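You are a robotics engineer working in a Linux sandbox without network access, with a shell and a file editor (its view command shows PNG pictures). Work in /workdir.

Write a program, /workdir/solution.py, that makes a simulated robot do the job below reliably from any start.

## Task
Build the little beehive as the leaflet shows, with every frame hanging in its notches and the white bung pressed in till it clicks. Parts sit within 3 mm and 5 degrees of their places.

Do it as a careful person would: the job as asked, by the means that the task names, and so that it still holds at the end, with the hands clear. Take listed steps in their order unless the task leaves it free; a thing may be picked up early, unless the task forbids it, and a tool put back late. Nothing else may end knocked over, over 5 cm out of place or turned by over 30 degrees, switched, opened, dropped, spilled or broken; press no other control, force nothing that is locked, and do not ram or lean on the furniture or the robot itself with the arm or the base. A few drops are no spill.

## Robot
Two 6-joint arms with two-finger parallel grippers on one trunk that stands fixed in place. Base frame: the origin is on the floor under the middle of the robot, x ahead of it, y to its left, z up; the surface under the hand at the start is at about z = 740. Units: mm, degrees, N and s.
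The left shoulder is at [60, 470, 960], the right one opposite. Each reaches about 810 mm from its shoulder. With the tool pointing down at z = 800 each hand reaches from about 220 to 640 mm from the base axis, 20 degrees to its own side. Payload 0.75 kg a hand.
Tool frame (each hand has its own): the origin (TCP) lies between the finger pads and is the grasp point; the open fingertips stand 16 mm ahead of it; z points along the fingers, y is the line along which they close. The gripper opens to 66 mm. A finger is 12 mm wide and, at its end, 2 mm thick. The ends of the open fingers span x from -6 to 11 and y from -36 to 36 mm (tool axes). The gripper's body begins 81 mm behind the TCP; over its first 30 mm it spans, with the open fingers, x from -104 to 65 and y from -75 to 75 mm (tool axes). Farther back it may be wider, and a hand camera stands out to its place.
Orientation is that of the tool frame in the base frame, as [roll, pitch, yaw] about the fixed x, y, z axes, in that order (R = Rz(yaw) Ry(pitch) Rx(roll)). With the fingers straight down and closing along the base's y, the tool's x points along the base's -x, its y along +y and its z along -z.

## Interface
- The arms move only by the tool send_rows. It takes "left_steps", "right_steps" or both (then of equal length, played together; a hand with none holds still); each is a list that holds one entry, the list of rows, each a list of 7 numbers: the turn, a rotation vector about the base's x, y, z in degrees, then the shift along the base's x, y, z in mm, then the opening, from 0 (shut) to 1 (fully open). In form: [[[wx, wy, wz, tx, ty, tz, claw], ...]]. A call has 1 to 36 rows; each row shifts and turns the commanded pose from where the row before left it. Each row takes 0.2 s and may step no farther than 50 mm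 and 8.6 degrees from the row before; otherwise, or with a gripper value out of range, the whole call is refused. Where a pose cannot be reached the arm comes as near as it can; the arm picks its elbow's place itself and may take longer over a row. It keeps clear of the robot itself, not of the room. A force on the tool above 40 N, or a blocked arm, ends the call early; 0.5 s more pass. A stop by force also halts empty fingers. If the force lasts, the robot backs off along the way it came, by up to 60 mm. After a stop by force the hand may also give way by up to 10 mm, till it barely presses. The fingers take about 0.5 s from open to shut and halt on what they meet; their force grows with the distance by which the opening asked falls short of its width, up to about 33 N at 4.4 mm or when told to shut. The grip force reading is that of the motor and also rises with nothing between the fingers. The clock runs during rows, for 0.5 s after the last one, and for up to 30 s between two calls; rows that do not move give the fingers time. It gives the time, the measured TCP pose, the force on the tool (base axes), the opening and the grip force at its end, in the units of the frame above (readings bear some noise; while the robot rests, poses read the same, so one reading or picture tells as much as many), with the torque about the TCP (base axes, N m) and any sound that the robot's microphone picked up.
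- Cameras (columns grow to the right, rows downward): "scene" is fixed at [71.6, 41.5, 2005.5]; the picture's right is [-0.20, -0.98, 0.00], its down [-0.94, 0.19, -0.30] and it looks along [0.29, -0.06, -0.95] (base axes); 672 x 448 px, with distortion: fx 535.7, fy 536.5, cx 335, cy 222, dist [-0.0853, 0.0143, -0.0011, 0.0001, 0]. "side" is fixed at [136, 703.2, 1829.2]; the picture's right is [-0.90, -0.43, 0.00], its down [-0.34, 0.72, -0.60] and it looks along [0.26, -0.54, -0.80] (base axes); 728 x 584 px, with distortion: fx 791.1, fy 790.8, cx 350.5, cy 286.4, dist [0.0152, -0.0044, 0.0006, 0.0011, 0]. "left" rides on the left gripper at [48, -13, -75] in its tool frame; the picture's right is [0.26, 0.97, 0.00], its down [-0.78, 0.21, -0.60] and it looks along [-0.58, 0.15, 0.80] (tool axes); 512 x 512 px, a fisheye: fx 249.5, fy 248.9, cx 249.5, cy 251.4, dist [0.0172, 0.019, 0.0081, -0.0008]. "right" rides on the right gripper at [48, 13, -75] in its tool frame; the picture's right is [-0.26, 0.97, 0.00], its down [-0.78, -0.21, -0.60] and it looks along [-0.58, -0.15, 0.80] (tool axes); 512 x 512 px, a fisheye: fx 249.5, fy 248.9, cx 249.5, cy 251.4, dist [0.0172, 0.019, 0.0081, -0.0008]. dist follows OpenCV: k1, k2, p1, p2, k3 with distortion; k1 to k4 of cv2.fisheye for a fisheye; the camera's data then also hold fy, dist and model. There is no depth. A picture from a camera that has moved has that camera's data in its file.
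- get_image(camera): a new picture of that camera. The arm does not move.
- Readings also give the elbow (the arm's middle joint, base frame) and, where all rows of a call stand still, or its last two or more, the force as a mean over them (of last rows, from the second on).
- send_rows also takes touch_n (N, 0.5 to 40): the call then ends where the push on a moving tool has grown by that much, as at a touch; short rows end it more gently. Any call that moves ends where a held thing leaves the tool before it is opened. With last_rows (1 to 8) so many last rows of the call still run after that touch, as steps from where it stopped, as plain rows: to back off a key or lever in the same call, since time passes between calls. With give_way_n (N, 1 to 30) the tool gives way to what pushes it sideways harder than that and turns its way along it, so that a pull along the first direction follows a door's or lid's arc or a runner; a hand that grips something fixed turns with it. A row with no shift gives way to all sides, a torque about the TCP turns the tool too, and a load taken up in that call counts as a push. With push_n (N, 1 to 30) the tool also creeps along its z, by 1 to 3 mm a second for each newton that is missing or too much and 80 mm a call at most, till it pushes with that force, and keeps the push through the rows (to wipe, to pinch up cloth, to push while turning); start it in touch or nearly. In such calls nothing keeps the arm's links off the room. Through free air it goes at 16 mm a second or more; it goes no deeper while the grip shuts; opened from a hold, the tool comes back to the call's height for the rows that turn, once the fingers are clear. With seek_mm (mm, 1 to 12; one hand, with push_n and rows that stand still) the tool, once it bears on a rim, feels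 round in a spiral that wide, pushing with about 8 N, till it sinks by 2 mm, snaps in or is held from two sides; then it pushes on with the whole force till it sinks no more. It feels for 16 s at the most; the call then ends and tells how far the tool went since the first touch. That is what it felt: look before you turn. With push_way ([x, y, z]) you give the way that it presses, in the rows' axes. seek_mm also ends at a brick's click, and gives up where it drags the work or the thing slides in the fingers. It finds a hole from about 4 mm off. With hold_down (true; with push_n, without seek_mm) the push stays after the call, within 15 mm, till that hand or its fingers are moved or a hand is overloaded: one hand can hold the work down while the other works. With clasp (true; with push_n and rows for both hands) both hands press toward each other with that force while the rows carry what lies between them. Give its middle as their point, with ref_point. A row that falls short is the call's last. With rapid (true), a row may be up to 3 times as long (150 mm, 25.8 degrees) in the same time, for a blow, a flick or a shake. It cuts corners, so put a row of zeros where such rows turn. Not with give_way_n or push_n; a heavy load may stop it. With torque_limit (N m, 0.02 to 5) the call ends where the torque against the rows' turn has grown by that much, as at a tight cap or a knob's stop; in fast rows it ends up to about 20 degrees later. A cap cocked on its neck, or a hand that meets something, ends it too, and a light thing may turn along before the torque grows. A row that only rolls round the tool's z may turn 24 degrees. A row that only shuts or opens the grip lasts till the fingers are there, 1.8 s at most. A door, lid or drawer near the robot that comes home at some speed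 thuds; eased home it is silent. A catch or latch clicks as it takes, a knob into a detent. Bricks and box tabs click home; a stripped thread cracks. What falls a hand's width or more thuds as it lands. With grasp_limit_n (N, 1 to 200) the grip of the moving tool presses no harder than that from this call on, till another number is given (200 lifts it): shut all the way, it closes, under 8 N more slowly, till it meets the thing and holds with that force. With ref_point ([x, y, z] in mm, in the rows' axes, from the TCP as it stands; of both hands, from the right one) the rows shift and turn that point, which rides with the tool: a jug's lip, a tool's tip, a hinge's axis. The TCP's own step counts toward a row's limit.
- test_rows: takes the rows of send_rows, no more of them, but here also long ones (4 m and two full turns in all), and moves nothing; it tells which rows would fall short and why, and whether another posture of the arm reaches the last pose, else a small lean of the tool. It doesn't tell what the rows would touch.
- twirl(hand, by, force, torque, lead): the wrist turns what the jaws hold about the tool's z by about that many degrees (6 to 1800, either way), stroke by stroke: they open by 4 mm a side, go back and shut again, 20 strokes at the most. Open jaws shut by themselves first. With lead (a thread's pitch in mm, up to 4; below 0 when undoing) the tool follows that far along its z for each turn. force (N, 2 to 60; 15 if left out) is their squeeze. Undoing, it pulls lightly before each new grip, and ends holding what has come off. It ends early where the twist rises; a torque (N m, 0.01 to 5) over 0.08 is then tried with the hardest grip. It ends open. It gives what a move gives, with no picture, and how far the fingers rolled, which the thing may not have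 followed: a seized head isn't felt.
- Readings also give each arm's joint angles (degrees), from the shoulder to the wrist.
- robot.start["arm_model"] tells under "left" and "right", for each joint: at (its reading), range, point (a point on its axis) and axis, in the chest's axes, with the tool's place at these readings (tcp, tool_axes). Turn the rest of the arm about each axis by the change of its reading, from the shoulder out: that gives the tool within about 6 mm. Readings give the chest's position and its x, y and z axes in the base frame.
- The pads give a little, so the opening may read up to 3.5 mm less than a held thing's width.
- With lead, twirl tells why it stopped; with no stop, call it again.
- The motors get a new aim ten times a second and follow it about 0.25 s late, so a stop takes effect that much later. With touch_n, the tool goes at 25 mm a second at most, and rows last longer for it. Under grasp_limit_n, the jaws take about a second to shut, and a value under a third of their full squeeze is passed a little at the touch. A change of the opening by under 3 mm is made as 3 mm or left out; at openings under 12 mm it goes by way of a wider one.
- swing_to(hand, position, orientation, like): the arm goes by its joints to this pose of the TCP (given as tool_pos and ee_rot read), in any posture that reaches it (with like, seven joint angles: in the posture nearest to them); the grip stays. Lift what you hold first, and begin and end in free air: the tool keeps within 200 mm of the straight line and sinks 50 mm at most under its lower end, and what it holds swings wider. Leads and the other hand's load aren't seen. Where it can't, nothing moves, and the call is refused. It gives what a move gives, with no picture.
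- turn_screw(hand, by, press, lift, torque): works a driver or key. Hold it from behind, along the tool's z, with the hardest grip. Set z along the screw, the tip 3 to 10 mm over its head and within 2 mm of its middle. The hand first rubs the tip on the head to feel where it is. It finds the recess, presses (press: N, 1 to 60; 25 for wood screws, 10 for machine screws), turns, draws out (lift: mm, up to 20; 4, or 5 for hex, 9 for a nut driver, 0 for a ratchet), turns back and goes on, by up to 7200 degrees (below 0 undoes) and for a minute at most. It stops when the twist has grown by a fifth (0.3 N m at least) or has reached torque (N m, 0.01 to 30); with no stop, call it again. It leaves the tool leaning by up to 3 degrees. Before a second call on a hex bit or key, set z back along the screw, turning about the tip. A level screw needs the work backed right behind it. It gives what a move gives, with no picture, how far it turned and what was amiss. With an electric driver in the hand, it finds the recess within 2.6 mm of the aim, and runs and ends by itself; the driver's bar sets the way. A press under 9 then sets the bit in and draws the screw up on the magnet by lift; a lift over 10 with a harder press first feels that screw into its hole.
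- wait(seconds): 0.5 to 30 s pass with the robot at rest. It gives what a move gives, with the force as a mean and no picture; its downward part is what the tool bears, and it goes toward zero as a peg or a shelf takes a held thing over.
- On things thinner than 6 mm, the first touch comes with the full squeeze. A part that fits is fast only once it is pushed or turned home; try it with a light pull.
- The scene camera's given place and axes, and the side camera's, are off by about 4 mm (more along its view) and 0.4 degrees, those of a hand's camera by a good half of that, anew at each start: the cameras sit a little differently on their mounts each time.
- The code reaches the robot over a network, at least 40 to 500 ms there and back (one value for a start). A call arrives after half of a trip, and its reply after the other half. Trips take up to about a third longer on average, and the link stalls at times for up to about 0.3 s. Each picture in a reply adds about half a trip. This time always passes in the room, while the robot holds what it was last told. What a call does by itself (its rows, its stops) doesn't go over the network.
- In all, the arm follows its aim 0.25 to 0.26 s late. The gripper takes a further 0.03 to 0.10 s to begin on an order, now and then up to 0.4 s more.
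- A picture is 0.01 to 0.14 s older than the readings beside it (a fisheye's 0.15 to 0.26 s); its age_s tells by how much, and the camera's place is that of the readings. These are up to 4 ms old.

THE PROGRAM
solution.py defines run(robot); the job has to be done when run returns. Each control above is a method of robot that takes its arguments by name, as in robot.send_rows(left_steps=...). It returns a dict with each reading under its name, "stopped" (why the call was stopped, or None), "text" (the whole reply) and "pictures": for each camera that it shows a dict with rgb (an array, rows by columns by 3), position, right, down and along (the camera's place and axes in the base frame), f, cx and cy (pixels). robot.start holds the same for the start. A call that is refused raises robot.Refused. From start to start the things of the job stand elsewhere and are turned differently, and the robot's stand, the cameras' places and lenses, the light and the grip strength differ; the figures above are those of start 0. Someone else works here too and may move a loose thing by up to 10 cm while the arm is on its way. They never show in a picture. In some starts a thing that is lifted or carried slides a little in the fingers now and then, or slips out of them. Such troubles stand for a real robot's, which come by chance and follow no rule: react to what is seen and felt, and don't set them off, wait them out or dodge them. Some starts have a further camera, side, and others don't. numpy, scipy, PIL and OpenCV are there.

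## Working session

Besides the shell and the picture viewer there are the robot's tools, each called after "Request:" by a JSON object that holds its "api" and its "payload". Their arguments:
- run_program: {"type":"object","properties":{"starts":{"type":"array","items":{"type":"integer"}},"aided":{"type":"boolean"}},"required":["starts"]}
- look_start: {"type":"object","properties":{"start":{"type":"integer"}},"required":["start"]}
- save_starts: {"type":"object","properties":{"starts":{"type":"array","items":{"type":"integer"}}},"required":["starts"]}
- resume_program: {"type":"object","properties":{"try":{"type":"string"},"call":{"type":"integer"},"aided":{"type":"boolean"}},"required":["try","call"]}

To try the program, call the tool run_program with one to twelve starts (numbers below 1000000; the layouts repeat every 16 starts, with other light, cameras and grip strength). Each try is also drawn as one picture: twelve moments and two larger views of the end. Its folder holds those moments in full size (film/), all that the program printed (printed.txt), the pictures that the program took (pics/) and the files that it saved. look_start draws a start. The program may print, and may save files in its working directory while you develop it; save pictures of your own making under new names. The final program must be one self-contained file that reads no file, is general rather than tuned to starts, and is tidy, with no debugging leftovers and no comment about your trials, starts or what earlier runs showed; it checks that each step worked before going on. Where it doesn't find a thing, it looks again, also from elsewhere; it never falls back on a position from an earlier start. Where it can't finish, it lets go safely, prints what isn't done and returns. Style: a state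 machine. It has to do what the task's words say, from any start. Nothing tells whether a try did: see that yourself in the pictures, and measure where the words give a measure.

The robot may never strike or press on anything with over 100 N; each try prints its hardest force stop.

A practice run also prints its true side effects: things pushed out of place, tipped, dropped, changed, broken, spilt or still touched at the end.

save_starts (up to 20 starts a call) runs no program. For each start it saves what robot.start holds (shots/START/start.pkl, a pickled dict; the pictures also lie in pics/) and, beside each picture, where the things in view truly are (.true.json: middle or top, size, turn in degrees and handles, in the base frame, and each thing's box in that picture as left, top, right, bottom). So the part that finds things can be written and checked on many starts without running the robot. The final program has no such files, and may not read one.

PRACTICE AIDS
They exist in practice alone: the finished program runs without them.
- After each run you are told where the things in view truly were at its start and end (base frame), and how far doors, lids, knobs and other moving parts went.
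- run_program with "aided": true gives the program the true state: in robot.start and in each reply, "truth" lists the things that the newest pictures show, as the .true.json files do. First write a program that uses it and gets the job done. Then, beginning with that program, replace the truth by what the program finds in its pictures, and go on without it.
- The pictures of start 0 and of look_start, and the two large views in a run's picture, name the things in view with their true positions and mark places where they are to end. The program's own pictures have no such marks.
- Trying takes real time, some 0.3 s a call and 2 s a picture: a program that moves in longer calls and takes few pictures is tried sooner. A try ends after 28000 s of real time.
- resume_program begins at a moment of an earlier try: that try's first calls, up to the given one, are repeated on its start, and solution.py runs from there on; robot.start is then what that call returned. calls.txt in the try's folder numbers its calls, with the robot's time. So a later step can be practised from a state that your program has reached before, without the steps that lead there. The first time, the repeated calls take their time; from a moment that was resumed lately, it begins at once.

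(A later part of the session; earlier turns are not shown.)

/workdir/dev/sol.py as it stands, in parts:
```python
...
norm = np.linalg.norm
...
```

Request:
{"api": "run_program", "payload": {"starts": [160,161,162,163,164,165,166,167,168,169,170,171]}}

```text
start 160: the program ran to its end; ended at 1615 s after 917 calls; force stops 0; side effects: none; picture: runs/023_start160/film.png
truly, at the start (base frame, mm): hive floor middle [544.0, -141.0, 809.0], turned -170.0 degrees; notched side wall middle [572.0, 196.0, 798.0], turned -84.0 degrees; notched side wall middle [624.0, 201.0, 798.0], turned -84.0 degrees; end wall middle [527.0, 123.0, 798.0], turned -84.0 degrees; entrance wall middle [510.0, 258.0, 798.0], turned -84.0 degrees; wax frame middle [383.0, 355.0, 808.0], turned -84.0 degrees; wax frame middle [387.0, 311.0, 808.0], turned -84.0 degrees; wax frame middle [391.0, 267.0, 808.0], turned -84.0 degrees; wax frame middle [396.0, 224.0, 808.0], turned -84.0 degrees; queen excluder middle [400.0, 180.0, 802.0], turned -84.0 degrees; candy feeder middle [353.0, -162.0, 782.0], turned -1.0 degrees; entrance gate middle [317.0, 52.0, 770.0], turned -80.0 degrees; crown board middle [364.0, -383.0, 751.0], turned -86.0 degrees; hive roof middle [581.0, -421.0, 768.0], turned 85.0 degrees; feed hole bung middle [479.0, 6.0, 750.0], turned -103.0 degrees; small parts block middle [332.0, 27.0, 753.0], turned -80.0 degrees
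truly, at the end (base frame, mm): hive floor middle [428.0, -80.0, 809.0], turned 36.0 degrees; notched side wall middle [408.0, -18.0, 802.0], turned 36.0 degrees; notched side wall middle [481.0, -118.0, 802.0], turned 36.0 degrees; end wall middle [531.0, -5.0, 802.0], turned -54.0 degrees; entrance wall middle [354.0, -134.0, 802.0], turned -54.0 degrees; wax frame middle [383.0, -114.0, 809.0], turned -144.0 degrees; wax frame middle [409.0, -94.0, 809.0], turned -144.0 degrees; wax frame middle [437.0, -73.0, 809.0], turned -144.0 degrees; wax frame middle [464.0, -54.0, 809.0], turned -144.0 degrees; queen excluder middle [484.0, -39.0, 803.0], turned -144.0 degrees; candy feeder middle [508.0, -23.0, 794.0], turned 36.0 degrees; entrance gate middle [343.0, -141.0, 778.0], turned -54.0 degrees; crown board middle [445.0, -68.0, 863.0], turned 36.0 degrees; hive roof middle [444.0, -70.0, 876.0], turned -144.0 degrees; feed hole bung middle [506.0, -23.0, 862.0], turned -128.0 degrees
The hive is built.

start 161: the program ran to its end; ended at 1621 s after 861 calls; force stops 0; side effects: none; picture: runs/023_start161/film.png
truly, at the start (base frame, mm): hive floor middle [559.0, -46.0, 809.0], turned -83.0 degrees; notched side wall middle [590.0, 296.0, 798.0], turned -103.0 degrees; notched side wall middle [641.0, 284.0, 798.0], turned -103.0 degrees; end wall middle [524.0, 242.0, 798.0], turned -103.0 degrees; entrance wall middle [551.0, 375.0, 798.0], turned -103.0 degrees; wax frame middle [395.0, 413.0, 808.0], turned -92.0 degrees; wax frame middle [393.0, 369.0, 808.0], turned -92.0 degrees; wax frame middle [392.0, 325.0, 808.0], turned -92.0 degrees; wax frame middle [390.0, 281.0, 808.0], turned -92.0 degrees; queen excluder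 middle [388.0, 237.0, 802.0], turned -92.0 degrees; candy feeder middle [327.0, -138.0, 782.0], turned -38.0 degrees; entrance gate middle [389.0, 110.0, 770.0], turned -90.0 degrees; crown board middle [446.0, -362.0, 751.0], turned -87.0 degrees; hive roof middle [664.0, -368.0, 768.0], turned 89.0 degrees; feed hole bung middle [358.0, -38.0, 750.0], turned 113.0 degrees; small parts block middle [399.0, 82.0, 753.0], turned -90.0 degrees
truly, at the end (base frame, mm): hive floor middle [520.0, 28.0, 809.0], turned -102.0 degrees; notched side wall middle [577.0, -4.0, 802.0], turned -102.0 degrees; notched side wall middle [455.0, 20.0, 802.0], turned -102.0 degrees; end wall middle [494.0, -96.0, 802.0], turned -12.0 degrees; entrance wall middle [539.0, 117.0, 802.0], turned 168.0 degrees; wax frame middle [532.0, 84.0, 809.0], turned -101.0 degrees; queen excluder middle [507.0, -39.0, 803.0], turned -101.0 degrees; candy feeder middle [501.0, -66.0, 794.0], turned -102.0 degrees; crown board middle [516.0, 9.0, 863.0], turned -102.0 degrees; hive roof middle [517.0, 8.0, 876.0], turned 79.0 degrees; feed hole bung middle [501.0, -66.0, 862.0], turned 161.0 degrees; frame cradle middle [391.0, 325.0, 791.0], turned -92.0 degrees
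The hive is built.

start 162: the program ran to its end; ended at 1635 s after 968 calls; force stops 0; side effects: none; picture: runs/023_start162/film.png
truly, at the start (base frame, mm): hive floor middle [566.0, -108.0, 809.0], turned -90.0 degrees; notched side wall middle [549.0, 217.0, 798.0], turned -92.0 degrees; notched side wall middle [601.0, 215.0, 798.0], turned -92.0 degrees; end wall middle [495.0, 150.0, 798.0], turned -92.0 degrees; entrance wall middle [495.0, 286.0, 798.0], turned -92.0 degrees; wax frame middle [356.0, 319.0, 808.0], turned -86.0 degrees; wax frame middle [359.0, 275.0, 808.0], turned -86.0 degrees; wax frame middle [362.0, 231.0, 808.0], turned -86.0 degrees; wax frame middle [365.0, 187.0, 808.0], turned -86.0 degrees; queen excluder middle [368.0, 143.0, 802.0], turned -86.0 degrees; candy feeder middle [427.0, 5.0, 782.0], turned -14.0 degrees; entrance gate middle [315.0, -48.0, 770.0], turned -78.0 degrees; crown board middle [450.0, -450.0, 751.0], turned -67.0 degrees; hive roof middle [685.0, -490.0, 768.0], turned -92.0 degrees; feed hole bung middle [410.0, -192.0, 750.0], turned 35.0 degrees; frame cradle middle [362.0, 231.0, 791.0], turned -86.0 degrees
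truly, at the end (base frame, mm): hive floor middle [527.0, -75.0, 809.0], turned -131.0 degrees; notched side wall middle [561.0, -130.0, 802.0], turned -131.0 degrees; notched side wall middle [467.0, -50.0, 802.0], turned -131.0 degrees; end wall middle [444.0, -171.0, 802.0], turned 139.0 degrees; entrance wall middle [588.0, -6.0, 802.0], turned 139.0 degrees; wax frame middle [565.0, -31.0, 809.0], turned -130.0 degrees; wax frame middle [543.0, -58.0, 809.0], turned -130.0 degrees; wax frame middle [520.0, -83.0, 809.0], turned -130.0 degrees; wax frame middle [499.0, -108.0, 809.0], turned -130.0 degrees; queen excluder middle [482.0, -125.0, 803.0], turned -130.0 degrees; candy feeder middle [463.0, -147.0, 794.0], turned -131.0 degrees; entrance gate middle [596.0, 4.0, 778.0], turned 139.0 degrees; crown board middle [514.0, -91.0, 863.0], turned -131.0 degrees; hive roof middle [515.0, -90.0, 876.0], turned -131.0 degrees; feed hole bung middle [464.0, -148.0, 862.0], turned -75.0 degrees
The hive is built.

start 163: the program ran to its end; ended at 1216 s after 673 calls; force stops 0; side effects: none; picture: runs/023_start163/film.png
truly, at the start (base frame, mm): hive floor middle [489.0, -54.0, 809.0], turned -85.0 degrees; notched side wall middle [531.0, 281.0, 798.0], turned -90.0 degrees; notched side wall middle [583.0, 281.0, 798.0], turned -90.0 degrees; end wall middle [479.0, 213.0, 798.0], turned -90.0 degrees; entrance wall middle [475.0, 349.0, 798.0], turned -90.0 degrees; wax frame middle [331.0, 352.0, 808.0], turned -78.0 degrees; wax frame middle [341.0, 309.0, 808.0], turned -78.0 degrees; wax frame middle [350.0, 267.0, 808.0], turned -78.0 degrees; wax frame middle [360.0, 224.0, 808.0], turned -78.0 degrees; queen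 excluder middle [369.0, 181.0, 802.0], turned -78.0 degrees; candy feeder middle [325.0, -167.0, 782.0], turned 128.0 degrees; entrance gate middle [281.0, 57.0, 770.0], turned -68.0 degrees; crown board middle [312.0, -415.0, 751.0], turned -80.0 degrees; hive roof middle [512.0, -428.0, 768.0], turned 90.0 degrees; feed hole bung middle [298.0, -258.0, 750.0], turned -82.0 degrees; frame cradle middle [350.0, 267.0, 791.0], turned -78.0 degrees
truly, at the end (base frame, mm): hive floor middle [439.0, -8.0, 809.0], turned -116.0 degrees; notched side wall middle [487.0, -52.0, 802.0], turned -116.0 degrees; notched side wall middle [375.0, 1.0, 802.0], turned -116.0 degrees; end wall middle [384.0, -122.0, 802.0], turned -26.0 degrees; entrance wall middle [479.0, 74.0, 802.0], turned 154.0 degrees; wax frame middle [465.0, 45.0, 809.0], turned -115.0 degrees; wax frame middle [450.0, 15.0, 809.0], turned -115.0 degrees; wax frame middle [435.0, -17.0, 809.0], turned -115.0 degrees; wax frame middle [421.0, -48.0, 809.0], turned -115.0 degrees; queen excluder middle [410.0, -70.0, 803.0], turned -115.0 degrees; candy feeder middle [398.0, -94.0, 794.0], turned 64.0 degrees; crown board middle [431.0, -26.0, 863.0], turned -116.0 degrees; hive roof middle [432.0, -26.0, 876.0], turned 64.0 degrees; feed hole bung middle [399.0, -94.0, 862.0], turned 75.0 degrees
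The hive is built.

start 164: the program ran to its end; ended at 1522 s after 798 calls; force stops 0; side effects: none; picture: runs/023_start164/film.png
truly, at the start (base frame, mm): hive floor middle [453.0, -60.0, 809.0], turned -96.0 degrees; notched side wall middle [544.0, 282.0, 798.0], turned -90.0 degrees; notched side wall middle [596.0, 282.0, 798.0], turned -90.0 degrees; end wall middle [492.0, 214.0, 798.0], turned -90.0 degrees; entrance wall middle [488.0, 350.0, 798.0], turned -90.0 degrees; wax frame middle [357.0, 411.0, 808.0], turned -81.0 degrees; wax frame middle [363.0, 368.0, 808.0], turned -81.0 degrees; wax frame middle [370.0, 325.0, 808.0], turned -81.0 degrees; wax frame middle [377.0, 281.0, 808.0], turned -81.0 degrees; queen excluder middle [384.0, 238.0, 802.0], turned -81.0 degrees; candy feeder middle [615.0, -144.0, 782.0], turned -19.0 degrees; entrance gate middle [291.0, 70.0, 770.0], turned -103.0 degrees; crown board middle [333.0, -414.0, 751.0], turned -99.0 degrees; hive roof middle [549.0, -406.0, 768.0], turned -95.0 degrees; feed hole bung middle [626.0, 51.0, 750.0], turned 5.0 degrees; small parts block middle [295.0, 41.0, 753.0], turned -103.0 degrees
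truly, at the end (base frame, mm): hive floor middle [412.0, -49.0, 809.0], turned -112.0 degrees; notched side wall middle [462.0, -91.0, 802.0], turned -112.0 degrees; notched side wall middle [347.0, -45.0, 802.0], turned -112.0 degrees; end wall middle [365.0, -167.0, 802.0], turned -22.0 degrees; entrance wall middle [445.0, 36.0, 802.0], turned 158.0 degrees; wax frame middle [434.0, 4.0, 809.0], turned -111.0 degrees; wax frame middle [421.0, -28.0, 809.0], turned -111.0 degrees; wax frame middle [409.0, -58.0, 809.0], turned -111.0 degrees; wax frame middle [395.0, -91.0, 809.0], turned -111.0 degrees; queen excluder middle [387.0, -113.0, 803.0], turned -111.0 degrees; candy feeder middle [379.0, -139.0, 794.0], turned -111.0 degrees; entrance gate middle [450.0, 48.0, 778.0], turned 158.0 degrees; crown board middle [405.0, -69.0, 863.0], turned -112.0 degrees; hive roof middle [405.0, -67.0, 876.0], turned 68.0 degrees; feed hole bung middle [377.0, -139.0, 862.0], turned -3.0 degrees; frame cradle middle [370.0, 325.0, 791.0], turned -81.0 degrees
The hive is built.

start 165: the program ran to its end; ended at 1488 s after 809 calls; force stops 0; side effects: none; picture: runs/023_start165/film.png
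truly, at the start (base frame, mm): hive floor middle [540.0, -48.0, 809.0], turned 2.0 degrees; notched side wall middle [552.0, 251.0, 798.0], turned -90.0 degrees; notched side wall middle [604.0, 251.0, 798.0], turned -90.0 degrees; end wall middle [500.0, 183.0, 798.0], turned -90.0 degrees; entrance wall middle [496.0, 319.0, 798.0], turned -90.0 degrees; wax frame middle [391.0, 329.0, 808.0], turned -96.0 degrees; wax frame middle [386.0, 285.0, 808.0], turned -96.0 degrees; wax frame middle [382.0, 241.0, 808.0], turned -96.0 degrees; wax frame middle [378.0, 197.0, 808.0], turned -96.0 degrees; queen excluder middle [373.0, 154.0, 802.0], turned -96.0 degrees; candy feeder middle [401.0, -232.0, 782.0], turned 138.0 degrees; entrance gate middle [328.0, 42.0, 770.0], turned -86.0 degrees; crown board middle [415.0, -439.0, 751.0], turned -76.0 degrees; hive roof middle [738.0, -470.0, 768.0], turned 27.0 degrees; feed hole bung middle [299.0, -183.0, 750.0], turned 26.0 degrees; frame cradle middle [382.0, 241.0, 791.0], turned -96.0 degrees
truly, at the end (base frame, mm): hive floor middle [474.0, -27.0, 809.0], turned -110.0 degrees; notched side wall middle [525.0, -67.0, 802.0], turned -110.0 degrees; notched side wall middle [409.0, -23.0, 802.0], turned -110.0 degrees; end wall middle [429.0, -146.0, 802.0], turned -20.0 degrees; entrance wall middle [506.0, 59.0, 802.0], turned 160.0 degrees; wax frame middle [493.0, 28.0, 809.0], turned -111.0 degrees; wax frame middle [483.0, -4.0, 809.0], turned -111.0 degrees; wax frame middle [470.0, -36.0, 809.0], turned -111.0 degrees; wax frame middle [459.0, -67.0, 809.0], turned -111.0 degrees; queen excluder middle [451.0, -90.0, 803.0], turned -110.0 degrees; candy feeder middle [440.0, -118.0, 794.0],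 turned -110.0 degrees; entrance gate middle [511.0, 71.0, 778.0], turned 160.0 degrees; crown board middle [468.0, -45.0, 863.0], turned -110.0 degrees; hive roof middle [467.0, -45.0, 876.0], turned 70.0 degrees; feed hole bung middle [441.0, -116.0, 862.0], turned 29.0 degrees
The hive is built.

start 166: the program ran to its end; ended at 1172 s after 705 calls; force stops 0; side effects: none; picture: runs/023_start166/film.png
truly, at the start (base frame, mm): hive floor middle [529.0, -8.0, 809.0], turned -120.0 degrees; notched side wall middle [604.0, 336.0, 798.0], turned -87.0 degrees; notched side wall middle [656.0, 338.0, 798.0], turned -87.0 degrees; end wall middle [556.0, 265.0, 798.0], turned -87.0 degrees; entrance wall middle [544.0, 400.0, 798.0], turned -87.0 degrees; wax frame middle [407.0, 383.0, 808.0], turned -99.0 degrees; wax frame middle [400.0, 340.0, 808.0], turned -99.0 degrees; wax frame middle [393.0, 296.0, 808.0], turned -99.0 degrees; wax frame middle [387.0, 253.0, 808.0], turned -99.0 degrees; queen excluder middle [380.0, 209.0, 802.0], turned -99.0 degrees; candy feeder middle [333.0, -95.0, 782.0], turned 165.0 degrees; entrance gate middle [325.0, 121.0, 770.0], turned -87.0 degrees; crown board middle [374.0, -360.0, 751.0], turned -99.0 degrees; hive roof middle [586.0, -350.0, 768.0], turned -81.0 degrees; feed hole bung middle [325.0, 4.0, 750.0], turned 79.0 degrees; frame cradle middle [393.0, 296.0, 791.0], turned -99.0 degrees
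truly, at the end (base frame, mm): hive floor middle [476.0, 63.0, 809.0], turned -118.0 degrees; notched side wall middle [522.0, 17.0, 802.0], turned -118.0 degrees; notched side wall middle [411.0, 74.0, 802.0], turned -118.0 degrees; entrance wall middle [519.0, 143.0, 802.0], turned 152.0 degrees; wax frame middle [504.0, 115.0, 809.0], turned -117.0 degrees; wax frame middle [488.0, 85.0, 809.0], turned -117.0 degrees; wax frame middle [472.0, 54.0, 809.0], turned -117.0 degrees; wax frame middle [456.0, 24.0, 809.0], turned -117.0 degrees; queen excluder middle [444.0, 3.0, 803.0], turned -117.0 degrees; candy feeder middle [431.0, -21.0, 794.0], turned -118.0 degrees; crown board middle [467.0, 46.0, 863.0], turned -118.0 degrees; hive roof middle [467.0, 46.0, 876.0], turned -117.0 degrees; frame cradle middle [393.0, 296.0, 791.0], turned -99.0 degrees
The hive is built.

start 167: the program ran to its end; ended at 1669 s after 992 calls; force stops 1, the hardest at 40 N; side effects: none; picture: runs/023_start167/film.png
truly, at the start (base frame, mm): hive floor middle [595.0, -111.0, 809.0], turned -165.0 degrees; notched side wall middle [643.0, 214.0, 798.0], turned -89.0 degrees; notched side wall middle [695.0, 215.0, 798.0], turned -89.0 degrees; end wall middle [592.0, 145.0, 798.0], turned -89.0 degrees; entrance wall middle [585.0, 281.0, 798.0], turned -89.0 degrees; wax frame middle [414.0, 383.0, 808.0], turned -75.0 degrees; wax frame middle [425.0, 341.0, 808.0], turned -75.0 degrees; wax frame middle [437.0, 298.0, 808.0], turned -75.0 degrees; wax frame middle [448.0, 256.0, 808.0], turned -75.0 degrees; queen excluder middle [460.0, 213.0, 802.0], turned -75.0 degrees; candy feeder middle [390.0, -108.0, 782.0], turned -5.0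 degrees; entrance gate middle [460.0, 116.0, 770.0], turned -80.0 degrees; crown board middle [434.0, -351.0, 751.0], turned -88.0 degrees; hive roof middle [651.0, -475.0, 768.0], turned 99.0 degrees; feed hole bung middle [584.0, 36.0, 750.0], turned 173.0 degrees; frame cradle middle [437.0, 298.0, 791.0], turned -75.0 degrees
truly, at the end (base frame, mm): hive floor middle [450.0, -60.0, 809.0], turned -1.0 degrees; notched side wall middle [471.0, 2.0, 802.0], turned -1.0 degrees; notched side wall middle [469.0, -122.0, 802.0], turned -1.0 degrees; end wall middle [577.0, -61.0, 802.0], turned 89.0 degrees; entrance wall middle [359.0, -59.0, 802.0], turned -91.0 degrees; wax frame middle [391.0, -60.0, 809.0], turned 179.0 degrees; wax frame middle [425.0, -59.0, 809.0], turned 179.0 degrees; wax frame middle [461.0, -60.0, 809.0], turned 179.0 degrees; wax frame middle [493.0, -60.0, 809.0], turned 179.0 degrees; queen excluder middle [518.0, -61.0, 803.0], turned 179.0 degrees; candy feeder middle [548.0, -61.0, 794.0], turned -1.0 degrees; entrance gate middle [346.0, -60.0, 778.0], turned -91.0 degrees; crown board middle [471.0, -60.0, 863.0], turned 0.0 degrees; hive roof middle [470.0, -60.0, 876.0], turned 0.0 degrees; frame cradle middle [437.0, 298.0, 791.0], turned -75.0 degrees
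Setback: the right arm stopped: stopped in row 18 (right hand): the force on the tool passed its limit at 40 N (the readings are from after the stop); the commanded pose is now the measured one
The hive is built.

start 168: the program ran to its end; ended at 1328 s after 807 calls; force stops 0; side effects: none; picture: runs/023_start168/film.png
truly, at the start (base frame, mm): hive floor middle [538.0, -3.0, 809.0], turned -90.0 degrees; notched side wall middle [570.0, 350.0, 798.0], turned -82.0 degrees; notched side wall middle [621.0, 357.0, 798.0], turned -82.0 degrees; end wall middle [527.0, 275.0, 798.0], turned -82.0 degrees; entrance wall middle [505.0, 410.0, 798.0], turned -82.0 degrees; wax frame middle [388.0, 371.0, 808.0], turned -96.0 degrees; wax frame middle [384.0, 327.0, 808.0], turned -96.0 degrees; wax frame middle [379.0, 284.0, 808.0], turned -96.0 degrees; wax frame middle [374.0, 240.0, 808.0], turned -96.0 degrees; queen excluder middle [369.0, 196.0, 802.0], turned -96.0 degrees; candy feeder middle [374.0, -111.0, 782.0], turned 173.0 degrees; entrance gate middle [386.0, 56.0, 770.0], turned -105.0 degrees; crown board middle [363.0, -338.0, 751.0], turned 88.0 degrees; hive roof middle [574.0, -363.0, 768.0], turned -72.0 degrees; feed hole bung middle [658.0, 114.0, 750.0], turned -129.0 degrees; frame cradle middle [379.0, 284.0, 791.0], turned -96.0 degrees
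truly, at the end (base frame, mm): hive floor middle [509.0, 10.0, 809.0], turned -103.0 degrees; notched side wall middle [566.0, -24.0, 802.0], turned -103.0 degrees; notched side wall middle [445.0, 5.0, 802.0], turned -103.0 degrees; end wall middle [482.0, -114.0, 802.0], turned -13.0 degrees; entrance wall middle [529.0, 98.0, 802.0], turned 167.0 degrees; wax frame middle [522.0, 66.0, 809.0], turned -103.0 degrees; wax frame middle [516.0, 33.0, 809.0], turned -103.0 degrees; wax frame middle [508.0, 1.0, 809.0], turned -103.0 degrees; wax frame middle [499.0, -32.0, 809.0], turned -103.0 degrees; queen excluder middle [495.0, -56.0, 803.0], turned -103.0 degrees; candy feeder middle [489.0, -84.0, 794.0], turned -103.0 degrees; entrance gate middle [532.0, 111.0, 778.0], turned 167.0 degrees; crown board middle [504.0, -9.0, 863.0], turned -103.0 degrees; hive roof middle [506.0, -9.0, 876.0], turned 77.0 degrees; feed hole bung middle [487.0, -83.0, 862.0], turned -137.0 degrees; frame cradle middle [379.0, 284.0, 791.0], turned -96.0 degrees
Setback: the floor is not where it was
The hive is built.

start 169: the program ran to its end; ended at 1477 s after 816 calls; force stops 0; side effects: none; picture: runs/023_start169/film.png
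truly, at the start (base frame, mm): hive floor middle [537.0, -11.0, 809.0], turned -123.0 degrees; notched side wall middle [575.0, 317.0, 798.0], turned -77.0 degrees; notched side wall middle [625.0, 329.0, 798.0], turned -77.0 degrees; end wall middle [539.0, 239.0, 798.0], turned -77.0 degrees; entrance wall middle [505.0, 371.0, 798.0], turned -77.0 degrees; wax frame middle [353.0, 382.0, 808.0], turned -89.0 degrees; wax frame middle [354.0, 338.0, 808.0], turned -89.0 degrees; wax frame middle [354.0, 294.0, 808.0], turned -89.0 degrees; wax frame middle [354.0, 250.0, 808.0], turned -89.0 degrees; queen excluder middle [355.0, 206.0, 802.0], turned -89.0 degrees; candy feeder middle [354.0, -105.0, 782.0], turned -14.0 degrees; entrance gate middle [330.0, 99.0, 770.0], turned -91.0 degrees; crown board middle [398.0, -336.0, 751.0], turned -96.0 degrees; hive roof middle [605.0, -332.0, 768.0], turned -86.0 degrees; feed hole bung middle [293.0, -152.0, 750.0], turned -5.0 degrees; frame cradle middle [354.0, 294.0, 791.0], turned -89.0 degrees
truly, at the end (base frame, mm): hive floor middle [487.0, 29.0, 809.0], turned -102.0 degrees; notched side wall middle [544.0, -5.0, 802.0], turned -102.0 degrees; notched side wall middle [423.0, 22.0, 802.0], turned -102.0 degrees; end wall middle [460.0, -96.0, 802.0], turned -12.0 degrees; entrance wall middle [507.0, 117.0, 802.0], turned 168.0 degrees; wax frame middle [500.0, 84.0, 809.0], turned -103.0 degrees; wax frame middle [493.0, 51.0, 809.0], turned -103.0 degrees; wax frame middle [486.0, 18.0, 809.0], turned -103.0 degrees; wax frame middle [478.0, -14.0, 809.0], turned -103.0 degrees; queen excluder middle [472.0, -38.0, 803.0], turned -102.0 degrees; candy feeder middle [467.0, -67.0, 794.0], turned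 77.0 degrees; entrance gate middle [510.0, 130.0, 778.0], turned 168.0 degrees; crown board middle [484.0, 10.0, 863.0], turned -102.0 degrees; hive roof middle [484.0, 9.0, 876.0], turned -103.0 degrees; feed hole bung middle [467.0, -65.0, 862.0], turned -92.0 degrees; frame cradle middle [354.0, 294.0, 791.0], turned -89.0 degrees
The hive is built.

start 170: the program ran to its end; ended at 1113 s after 690 calls; force stops 0; side effects: none; picture: runs/023_start170/film.png
truly, at the start (base frame, mm): hive floor middle [565.0, 0.0, 809.0], turned -112.0 degrees; notched side wall middle [597.0, 335.0, 798.0], turned -78.0 degrees; notched side wall middle [648.0, 346.0, 798.0], turned -78.0 degrees; end wall middle [560.0, 258.0, 798.0], turned -78.0 degrees; entrance wall middle [528.0, 390.0, 798.0], turned -78.0 degrees; wax frame middle [360.0, 446.0, 808.0], turned -78.0 degrees; wax frame middle [369.0, 403.0, 808.0], turned -78.0 degrees; wax frame middle [379.0, 360.0, 808.0], turned -78.0 degrees; wax frame middle [388.0, 317.0, 808.0], turned -78.0 degrees; queen excluder middle [397.0, 274.0, 802.0], turned -78.0 degrees; candy feeder middle [363.0, -122.0, 782.0], turned 69.0 degrees; entrance gate middle [363.0, 114.0, 770.0], turned -105.0 degrees; crown board middle [401.0, -416.0, 751.0], turned 87.0 degrees; hive roof middle [586.0, -324.0, 768.0], turned -89.0 degrees; feed hole bung middle [400.0, -198.0, 750.0], turned -97.0 degrees; frame cradle middle [379.0, 360.0, 791.0], turned -78.0 degrees
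truly, at the end (base frame, mm): hive floor middle [472.0, 60.0, 809.0], turned -104.0 degrees; notched side wall middle [527.0, 26.0, 802.0], turned -104.0 degrees; notched side wall middle [407.0, 56.0, 802.0], turned -104.0 degrees; end wall middle [441.0, -62.0, 802.0], turned -14.0 degrees; entrance wall middle [494.0, 149.0, 802.0], turned 166.0 degrees; wax frame middle [486.0, 117.0, 809.0], turned -104.0 degrees; wax frame middle [479.0, 84.0, 809.0], turned -103.0 degrees; wax frame middle [469.0, 50.0, 809.0], turned -104.0 degrees; wax frame middle [461.0, 17.0, 809.0], turned -104.0 degrees; queen excluder middle [454.0, -6.0, 803.0], turned -104.0 degrees; candy feeder middle [449.0, -34.0, 794.0], turned 75.0 degrees; crown board middle [468.0, 42.0, 863.0], turned -104.0 degrees; hive roof middle [467.0, 40.0, 876.0], turned -104.0 degrees; frame cradle middle [379.0, 360.0, 791.0], turned -78.0 degrees
The hive is built.

start 171: the program ran to its end; ended at 1946 s after 953 calls; force stops 0; side effects: none; picture: runs/023_start171/film.png
truly, at the start (base frame, mm): hive floor middle [539.0, -76.0, 809.0], turned -88.0 degrees; notched side wall middle [559.0, 253.0, 798.0], turned -84.0 degrees; notched side wall middle [611.0, 259.0, 798.0], turned -84.0 degrees; end wall middle [515.0, 180.0, 798.0], turned -84.0 degrees; entrance wall middle [496.0, 315.0, 798.0], turned -84.0 degrees; wax frame middle [373.0, 365.0, 808.0], turned -92.0 degrees; wax frame middle [372.0, 321.0, 808.0], turned -92.0 degrees; wax frame middle [370.0, 277.0, 808.0], turned -92.0 degrees; wax frame middle [369.0, 233.0, 808.0], turned -92.0 degrees; queen excluder middle [368.0, 189.0, 802.0], turned -92.0 degrees; candy feeder middle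 [355.0, -133.0, 782.0], turned 13.0 degrees; entrance gate middle [378.0, 35.0, 770.0], turned -92.0 degrees; crown board middle [369.0, -429.0, 751.0], turned -82.0 degrees; hive roof middle [569.0, -453.0, 768.0], turned 81.0 degrees; feed hole bung middle [344.0, -275.0, 750.0], turned 102.0 degrees; small parts block middle [388.0, 8.0, 753.0], turned -92.0 degrees
truly, at the end (base frame, mm): hive floor middle [523.0, -51.0, 809.0], turned 50.0 degrees; notched side wall middle [488.0, 5.0, 802.0], turned 50.0 degrees; notched side wall middle [583.0, -75.0, 802.0], turned 50.0 degrees; end wall middle [604.0, 47.0, 802.0], turned -40.0 degrees; entrance wall middle [465.0, -121.0, 802.0], turned -40.0 degrees; wax frame middle [485.0, -94.0, 809.0], turned -130.0 degrees; wax frame middle [507.0, -69.0, 809.0], turned -130.0 degrees; wax frame middle [529.0, -44.0, 809.0], turned -130.0 degrees; wax frame middle [551.0, -17.0, 809.0], turned -130.0 degrees; queen excluder middle [567.0, 3.0, 803.0], turned -130.0 degrees; candy feeder middle [585.0, 23.0, 794.0], turned 50.0 degrees; entrance gate middle [457.0, -132.0, 778.0], turned -40.0 degrees; crown board middle [536.0, -36.0, 863.0], turned 50.0 degrees; hive roof middle [535.0, -37.0, 876.0], turned 50.0 degrees; feed hole bung middle [585.0, 23.0, 862.0], turned -21.0 degrees
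The hive is built.
```

```bash
cd /workdir/dev; ls ../runs/023_start167 | head; cat > fin.py <<'EOF'
"""fin.py file : each line 'start | kind x y z yaw; ...'"""
import sys,numpy as np
SEAT={'s':[(0,62,802),(0,-62,802)],'e':[(107,0,802)],'n':[(-111,0,802)],'w':[(x,0,809) for x in(24,-10,-44,-78)],'q':[(48,0,803)],'f':[(77,0,794)],'g':[(-124,0,778)],'c':[(0,0,863)],'r':[(0,0,876)],'b':[(76,0,862)]}
YAW={'s':(0,360),'e':(-90,180),'n':(-90,360),'w':(0,180),'q':(0,180),'f':(0,180),'g':(-90,360),'c':(0,360),'r':(0,180),'b':(0,1)}
N={'s':2,'w':4}
for line in open(sys.argv[1]):
    s,rest=line.split('|');it=[(p.split()[0],*map(float,p.split()[1:])) for p in rest.split(';')]
    _,x,y,z,a=it[0];c,sn=np.cos(np.radians(a)),np.sin(np.radians(a));o=np.array([x+20*c,y+20*sn]);worst=(0,'');wa=(0,'')
    for k,x,y,z,b in it[1:]:
        d=np.array([x,y])-o;p=np.array([c*d[0]+sn*d[1],-sn*d[0]+c*d[1],z]);e=min(np.linalg.norm(p-q) for q in SEAT[k]);worst=max(worst,(round(float(e),1),k))
        m=YAW[k][1];wa=max(wa,(abs((b-a-YAW[k][0]+m/2)%m-m/2),k))
    print(s,'worst mm',worst,'deg',wa,'not listed:',[k for k in SEAT if sum(i[0]==k for i in it[1:])<N.get(k,1)])
EOF
cat > /tmp/f023.txt <<'EOF'
160|h 428 -80 809 36;s 408 -18 802 36;s 481 -118 802 36;e 531 -5 802 -54;n 354 -134 802 -54;w 383 -114 809 -144;w 409 -94 809 -144;w 437 -73 809 -144;w 464 -54 809 -144;q 484 -39 803 -144;f 508 -23 794 36;g 343 -141 778 -54;c 445 -68 863 36;r 444 -70 876 -144;b 506 -23 862 0
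161|h 520 28 809 -102;s 577 -4 802 -102;s 455 20 802 -102;e 494 -96 802 -12;n 539 117 802 168;w 532 84 809 -101;q 507 -39 803 -101;f 501 -66 794 -102;c 516 9 863 -102;r 517 8 876 79;b 501 -66 862 0
162|h 527 -75 809 -131;s 561 -130 802 -131;s 467 -50 802 -131;e 444 -171 802 139;n 588 -6 802 139;w 565 -31 809 -130;w 543 -58 809 -130;w 520 -83 809 -130;w 499 -108 809 -130;q 482 -125 803 -130;f 463 -147 794 -131;g 596 4 778 139;c 514 -91 863 -131;r 515 -90 876 -131;b 464 -148 862 0
163|h 439 -8 809 -116;s 487 -52 802 -116;s 375 1 802 -116;e 384 -122 802 -26;n 479 74 802 154;w 465 45 809 -115;w 450 15 809 -115;w 435 -17 809 -115;w 421 -48 809 -115;q 410 -70 803 -115;f 398 -94 794 64;c 431 -26 863 -116;r 432 -26 876 64;b 399 -94 862 0
164|h 412 -49 809 -112;s 462 -91 802 -112;s 347 -45 802 -112;e 365 -167 802 -22;n 445 36 802 158;w 434 4 809 -111;w 421 -28 809 -111;w 409 -58 809 -111;w 395 -91 809 -111;q 387 -113 803 -111;f 379 -139 794 -111;g 450 48 778 158;c 405 -69 863 -112;r 405 -67 876 68;b 377 -139 862 0
165|h 474 -27 809 -110;s 525 -67 802 -110;s 409 -23 802 -110;e 429 -146 802 -20;n 506 59 802 160;w 493 28 809 -111;w 483 -4 809 -111;w 470 -36 809 -111;w 459 -67 809 -111;q 451 -90 803 -110;f 440 -118 794 -110;g 511 71 778 160;c 468 -45 863 -110;r 467 -45 876 70;b 441 -116 862 0
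166|h 476 63 809 -118;s 522 17 802 -118;s 411 74 802 -118;n 519 143 802 152;w 504 115 809 -117;w 488 85 809 -117;w 472 54 809 -117;w 456 24 809 -117;q 444 3 803 -117;f 431 -21 794 -118;c 467 46 863 -118;r 467 46 876 -117
167|h 450 -60 809 -1;s 471 2 802 -1;s 469 -122 802 -1;e 577 -61 802 89;n 359 -59 802 -91;w 391 -60 809 179;w 425 -59 809 179;w 461 -60 809 179;w 493 -60 809 179;q 518 -61 803 179;f 548 -61 794 -1;g 346 -60 778 -91;c 471 -60 863 0;r 470 -60 876 0
168|h 509 10 809 -103;s 566 -24 802 -103;s 445 5 802 -103;e 482 -114 802 -13;n 529 98 802 167;w 522 66 809 -103;w 516 33 809 -103;w 508 1 809 -103;w 499 -32 809 -103;q 495 -56 803 -103;f 489 -84 794 -103;g 532 111 778 167;c 504 -9 863 -103;r 506 -9 876 77;b 487 -83 862 0
169|h 487 29 809 -102;s 544 -5 802 -102;s 423 22 802 -102;e 460 -96 802 -12;n 507 117 802 168;w 500 84 809 -103;w 493 51 809 -103;w 486 18 809 -103;w 478 -14 809 -103;q 472 -38 803 -102;f 467 -67 794 77;g 510 130 778 168;c 484 10 863 -102;r 484 9 876 -103;b 467 -65 862 0
170|h 472 60 809 -104;s 527 26 802 -104;s 407 56 802 -104;e 441 -62 802 -14;n 494 149 802 166;w 486 117 809 -104;w 479 84 809 -103;w 469 50 809 -104;w 461 17 809 -104;q 454 -6 803 -104;f 449 -34 794 75;c 468 42 863 -104;r 467 40 876 -104
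171|h 523 -51 809 50;s 488 5 802 50;s 583 -75 802 50;e 604 47 802 -40;n 465 -121 802 -40;w 485 -94 809 -130;w 507 -69 809 -130;w 529 -44 809 -130;w 551 -17 809 -130;q 567 3 803 -130;f 585 23 794 50;g 457 -132 778 -40;c 536 -36 863 50;r 535 -37 876 50;b 585 23 862 0
EOF
python3 fin.py /tmp/f023.txt; for s in 166 167 170; do echo == $s; grep -n -i -E "click|snap|thud|stopped" ../runs/023_start$s/calls.txt | cut -c1-200 | head -5; done; head -5 ../runs/023_start167/calls.txt; du -sh ../runs; df -h /workdir | tail -1
```

```text
calls.txt
film
film.png
pics
printed.txt
solution.py
160 worst mm (1.9, 'w') deg (0.0, 'w') not listed: []
161 worst mm (1.5, 'f') deg (1.0, 'w') not listed: ['w', 'g']
162 worst mm (1.4, 'q') deg (1.0, 'w') not listed: []
163 worst mm (2.1, 'b') deg (1.0, 'w') not listed: ['g']
164 worst mm (3.3, 'f') deg (1.0, 'w') not listed: []
165 worst mm (1.6, 's') deg (1.0, 'w') not listed: []
166 worst mm (1.7, 'f') deg (1.0, 'w') not listed: ['e', 'g', 'b']
167 worst mm (1.8, 'g') deg (1.0, 'r') not listed: ['b']
168 worst mm (1.9, 'f') deg (0.0, 'w') not listed: []
169 worst mm (2.0, 'w') deg (1.0, 'w') not listed: []
170 worst mm (1.6, 'c') deg (1.0, 'w') not listed: ['g', 'b']
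171 worst mm (1.9, 'q') deg (0.0, 'w') not listed: []
== 166
== 167
== 170
1 3.0 s swing_to
2 5.3 s swing_to
3 5.4 s get_image
4 14.0 s get_image
5 22.2 s send_rows
28G	../runs
/dev/vda        252G   30G   52G  37% /
```

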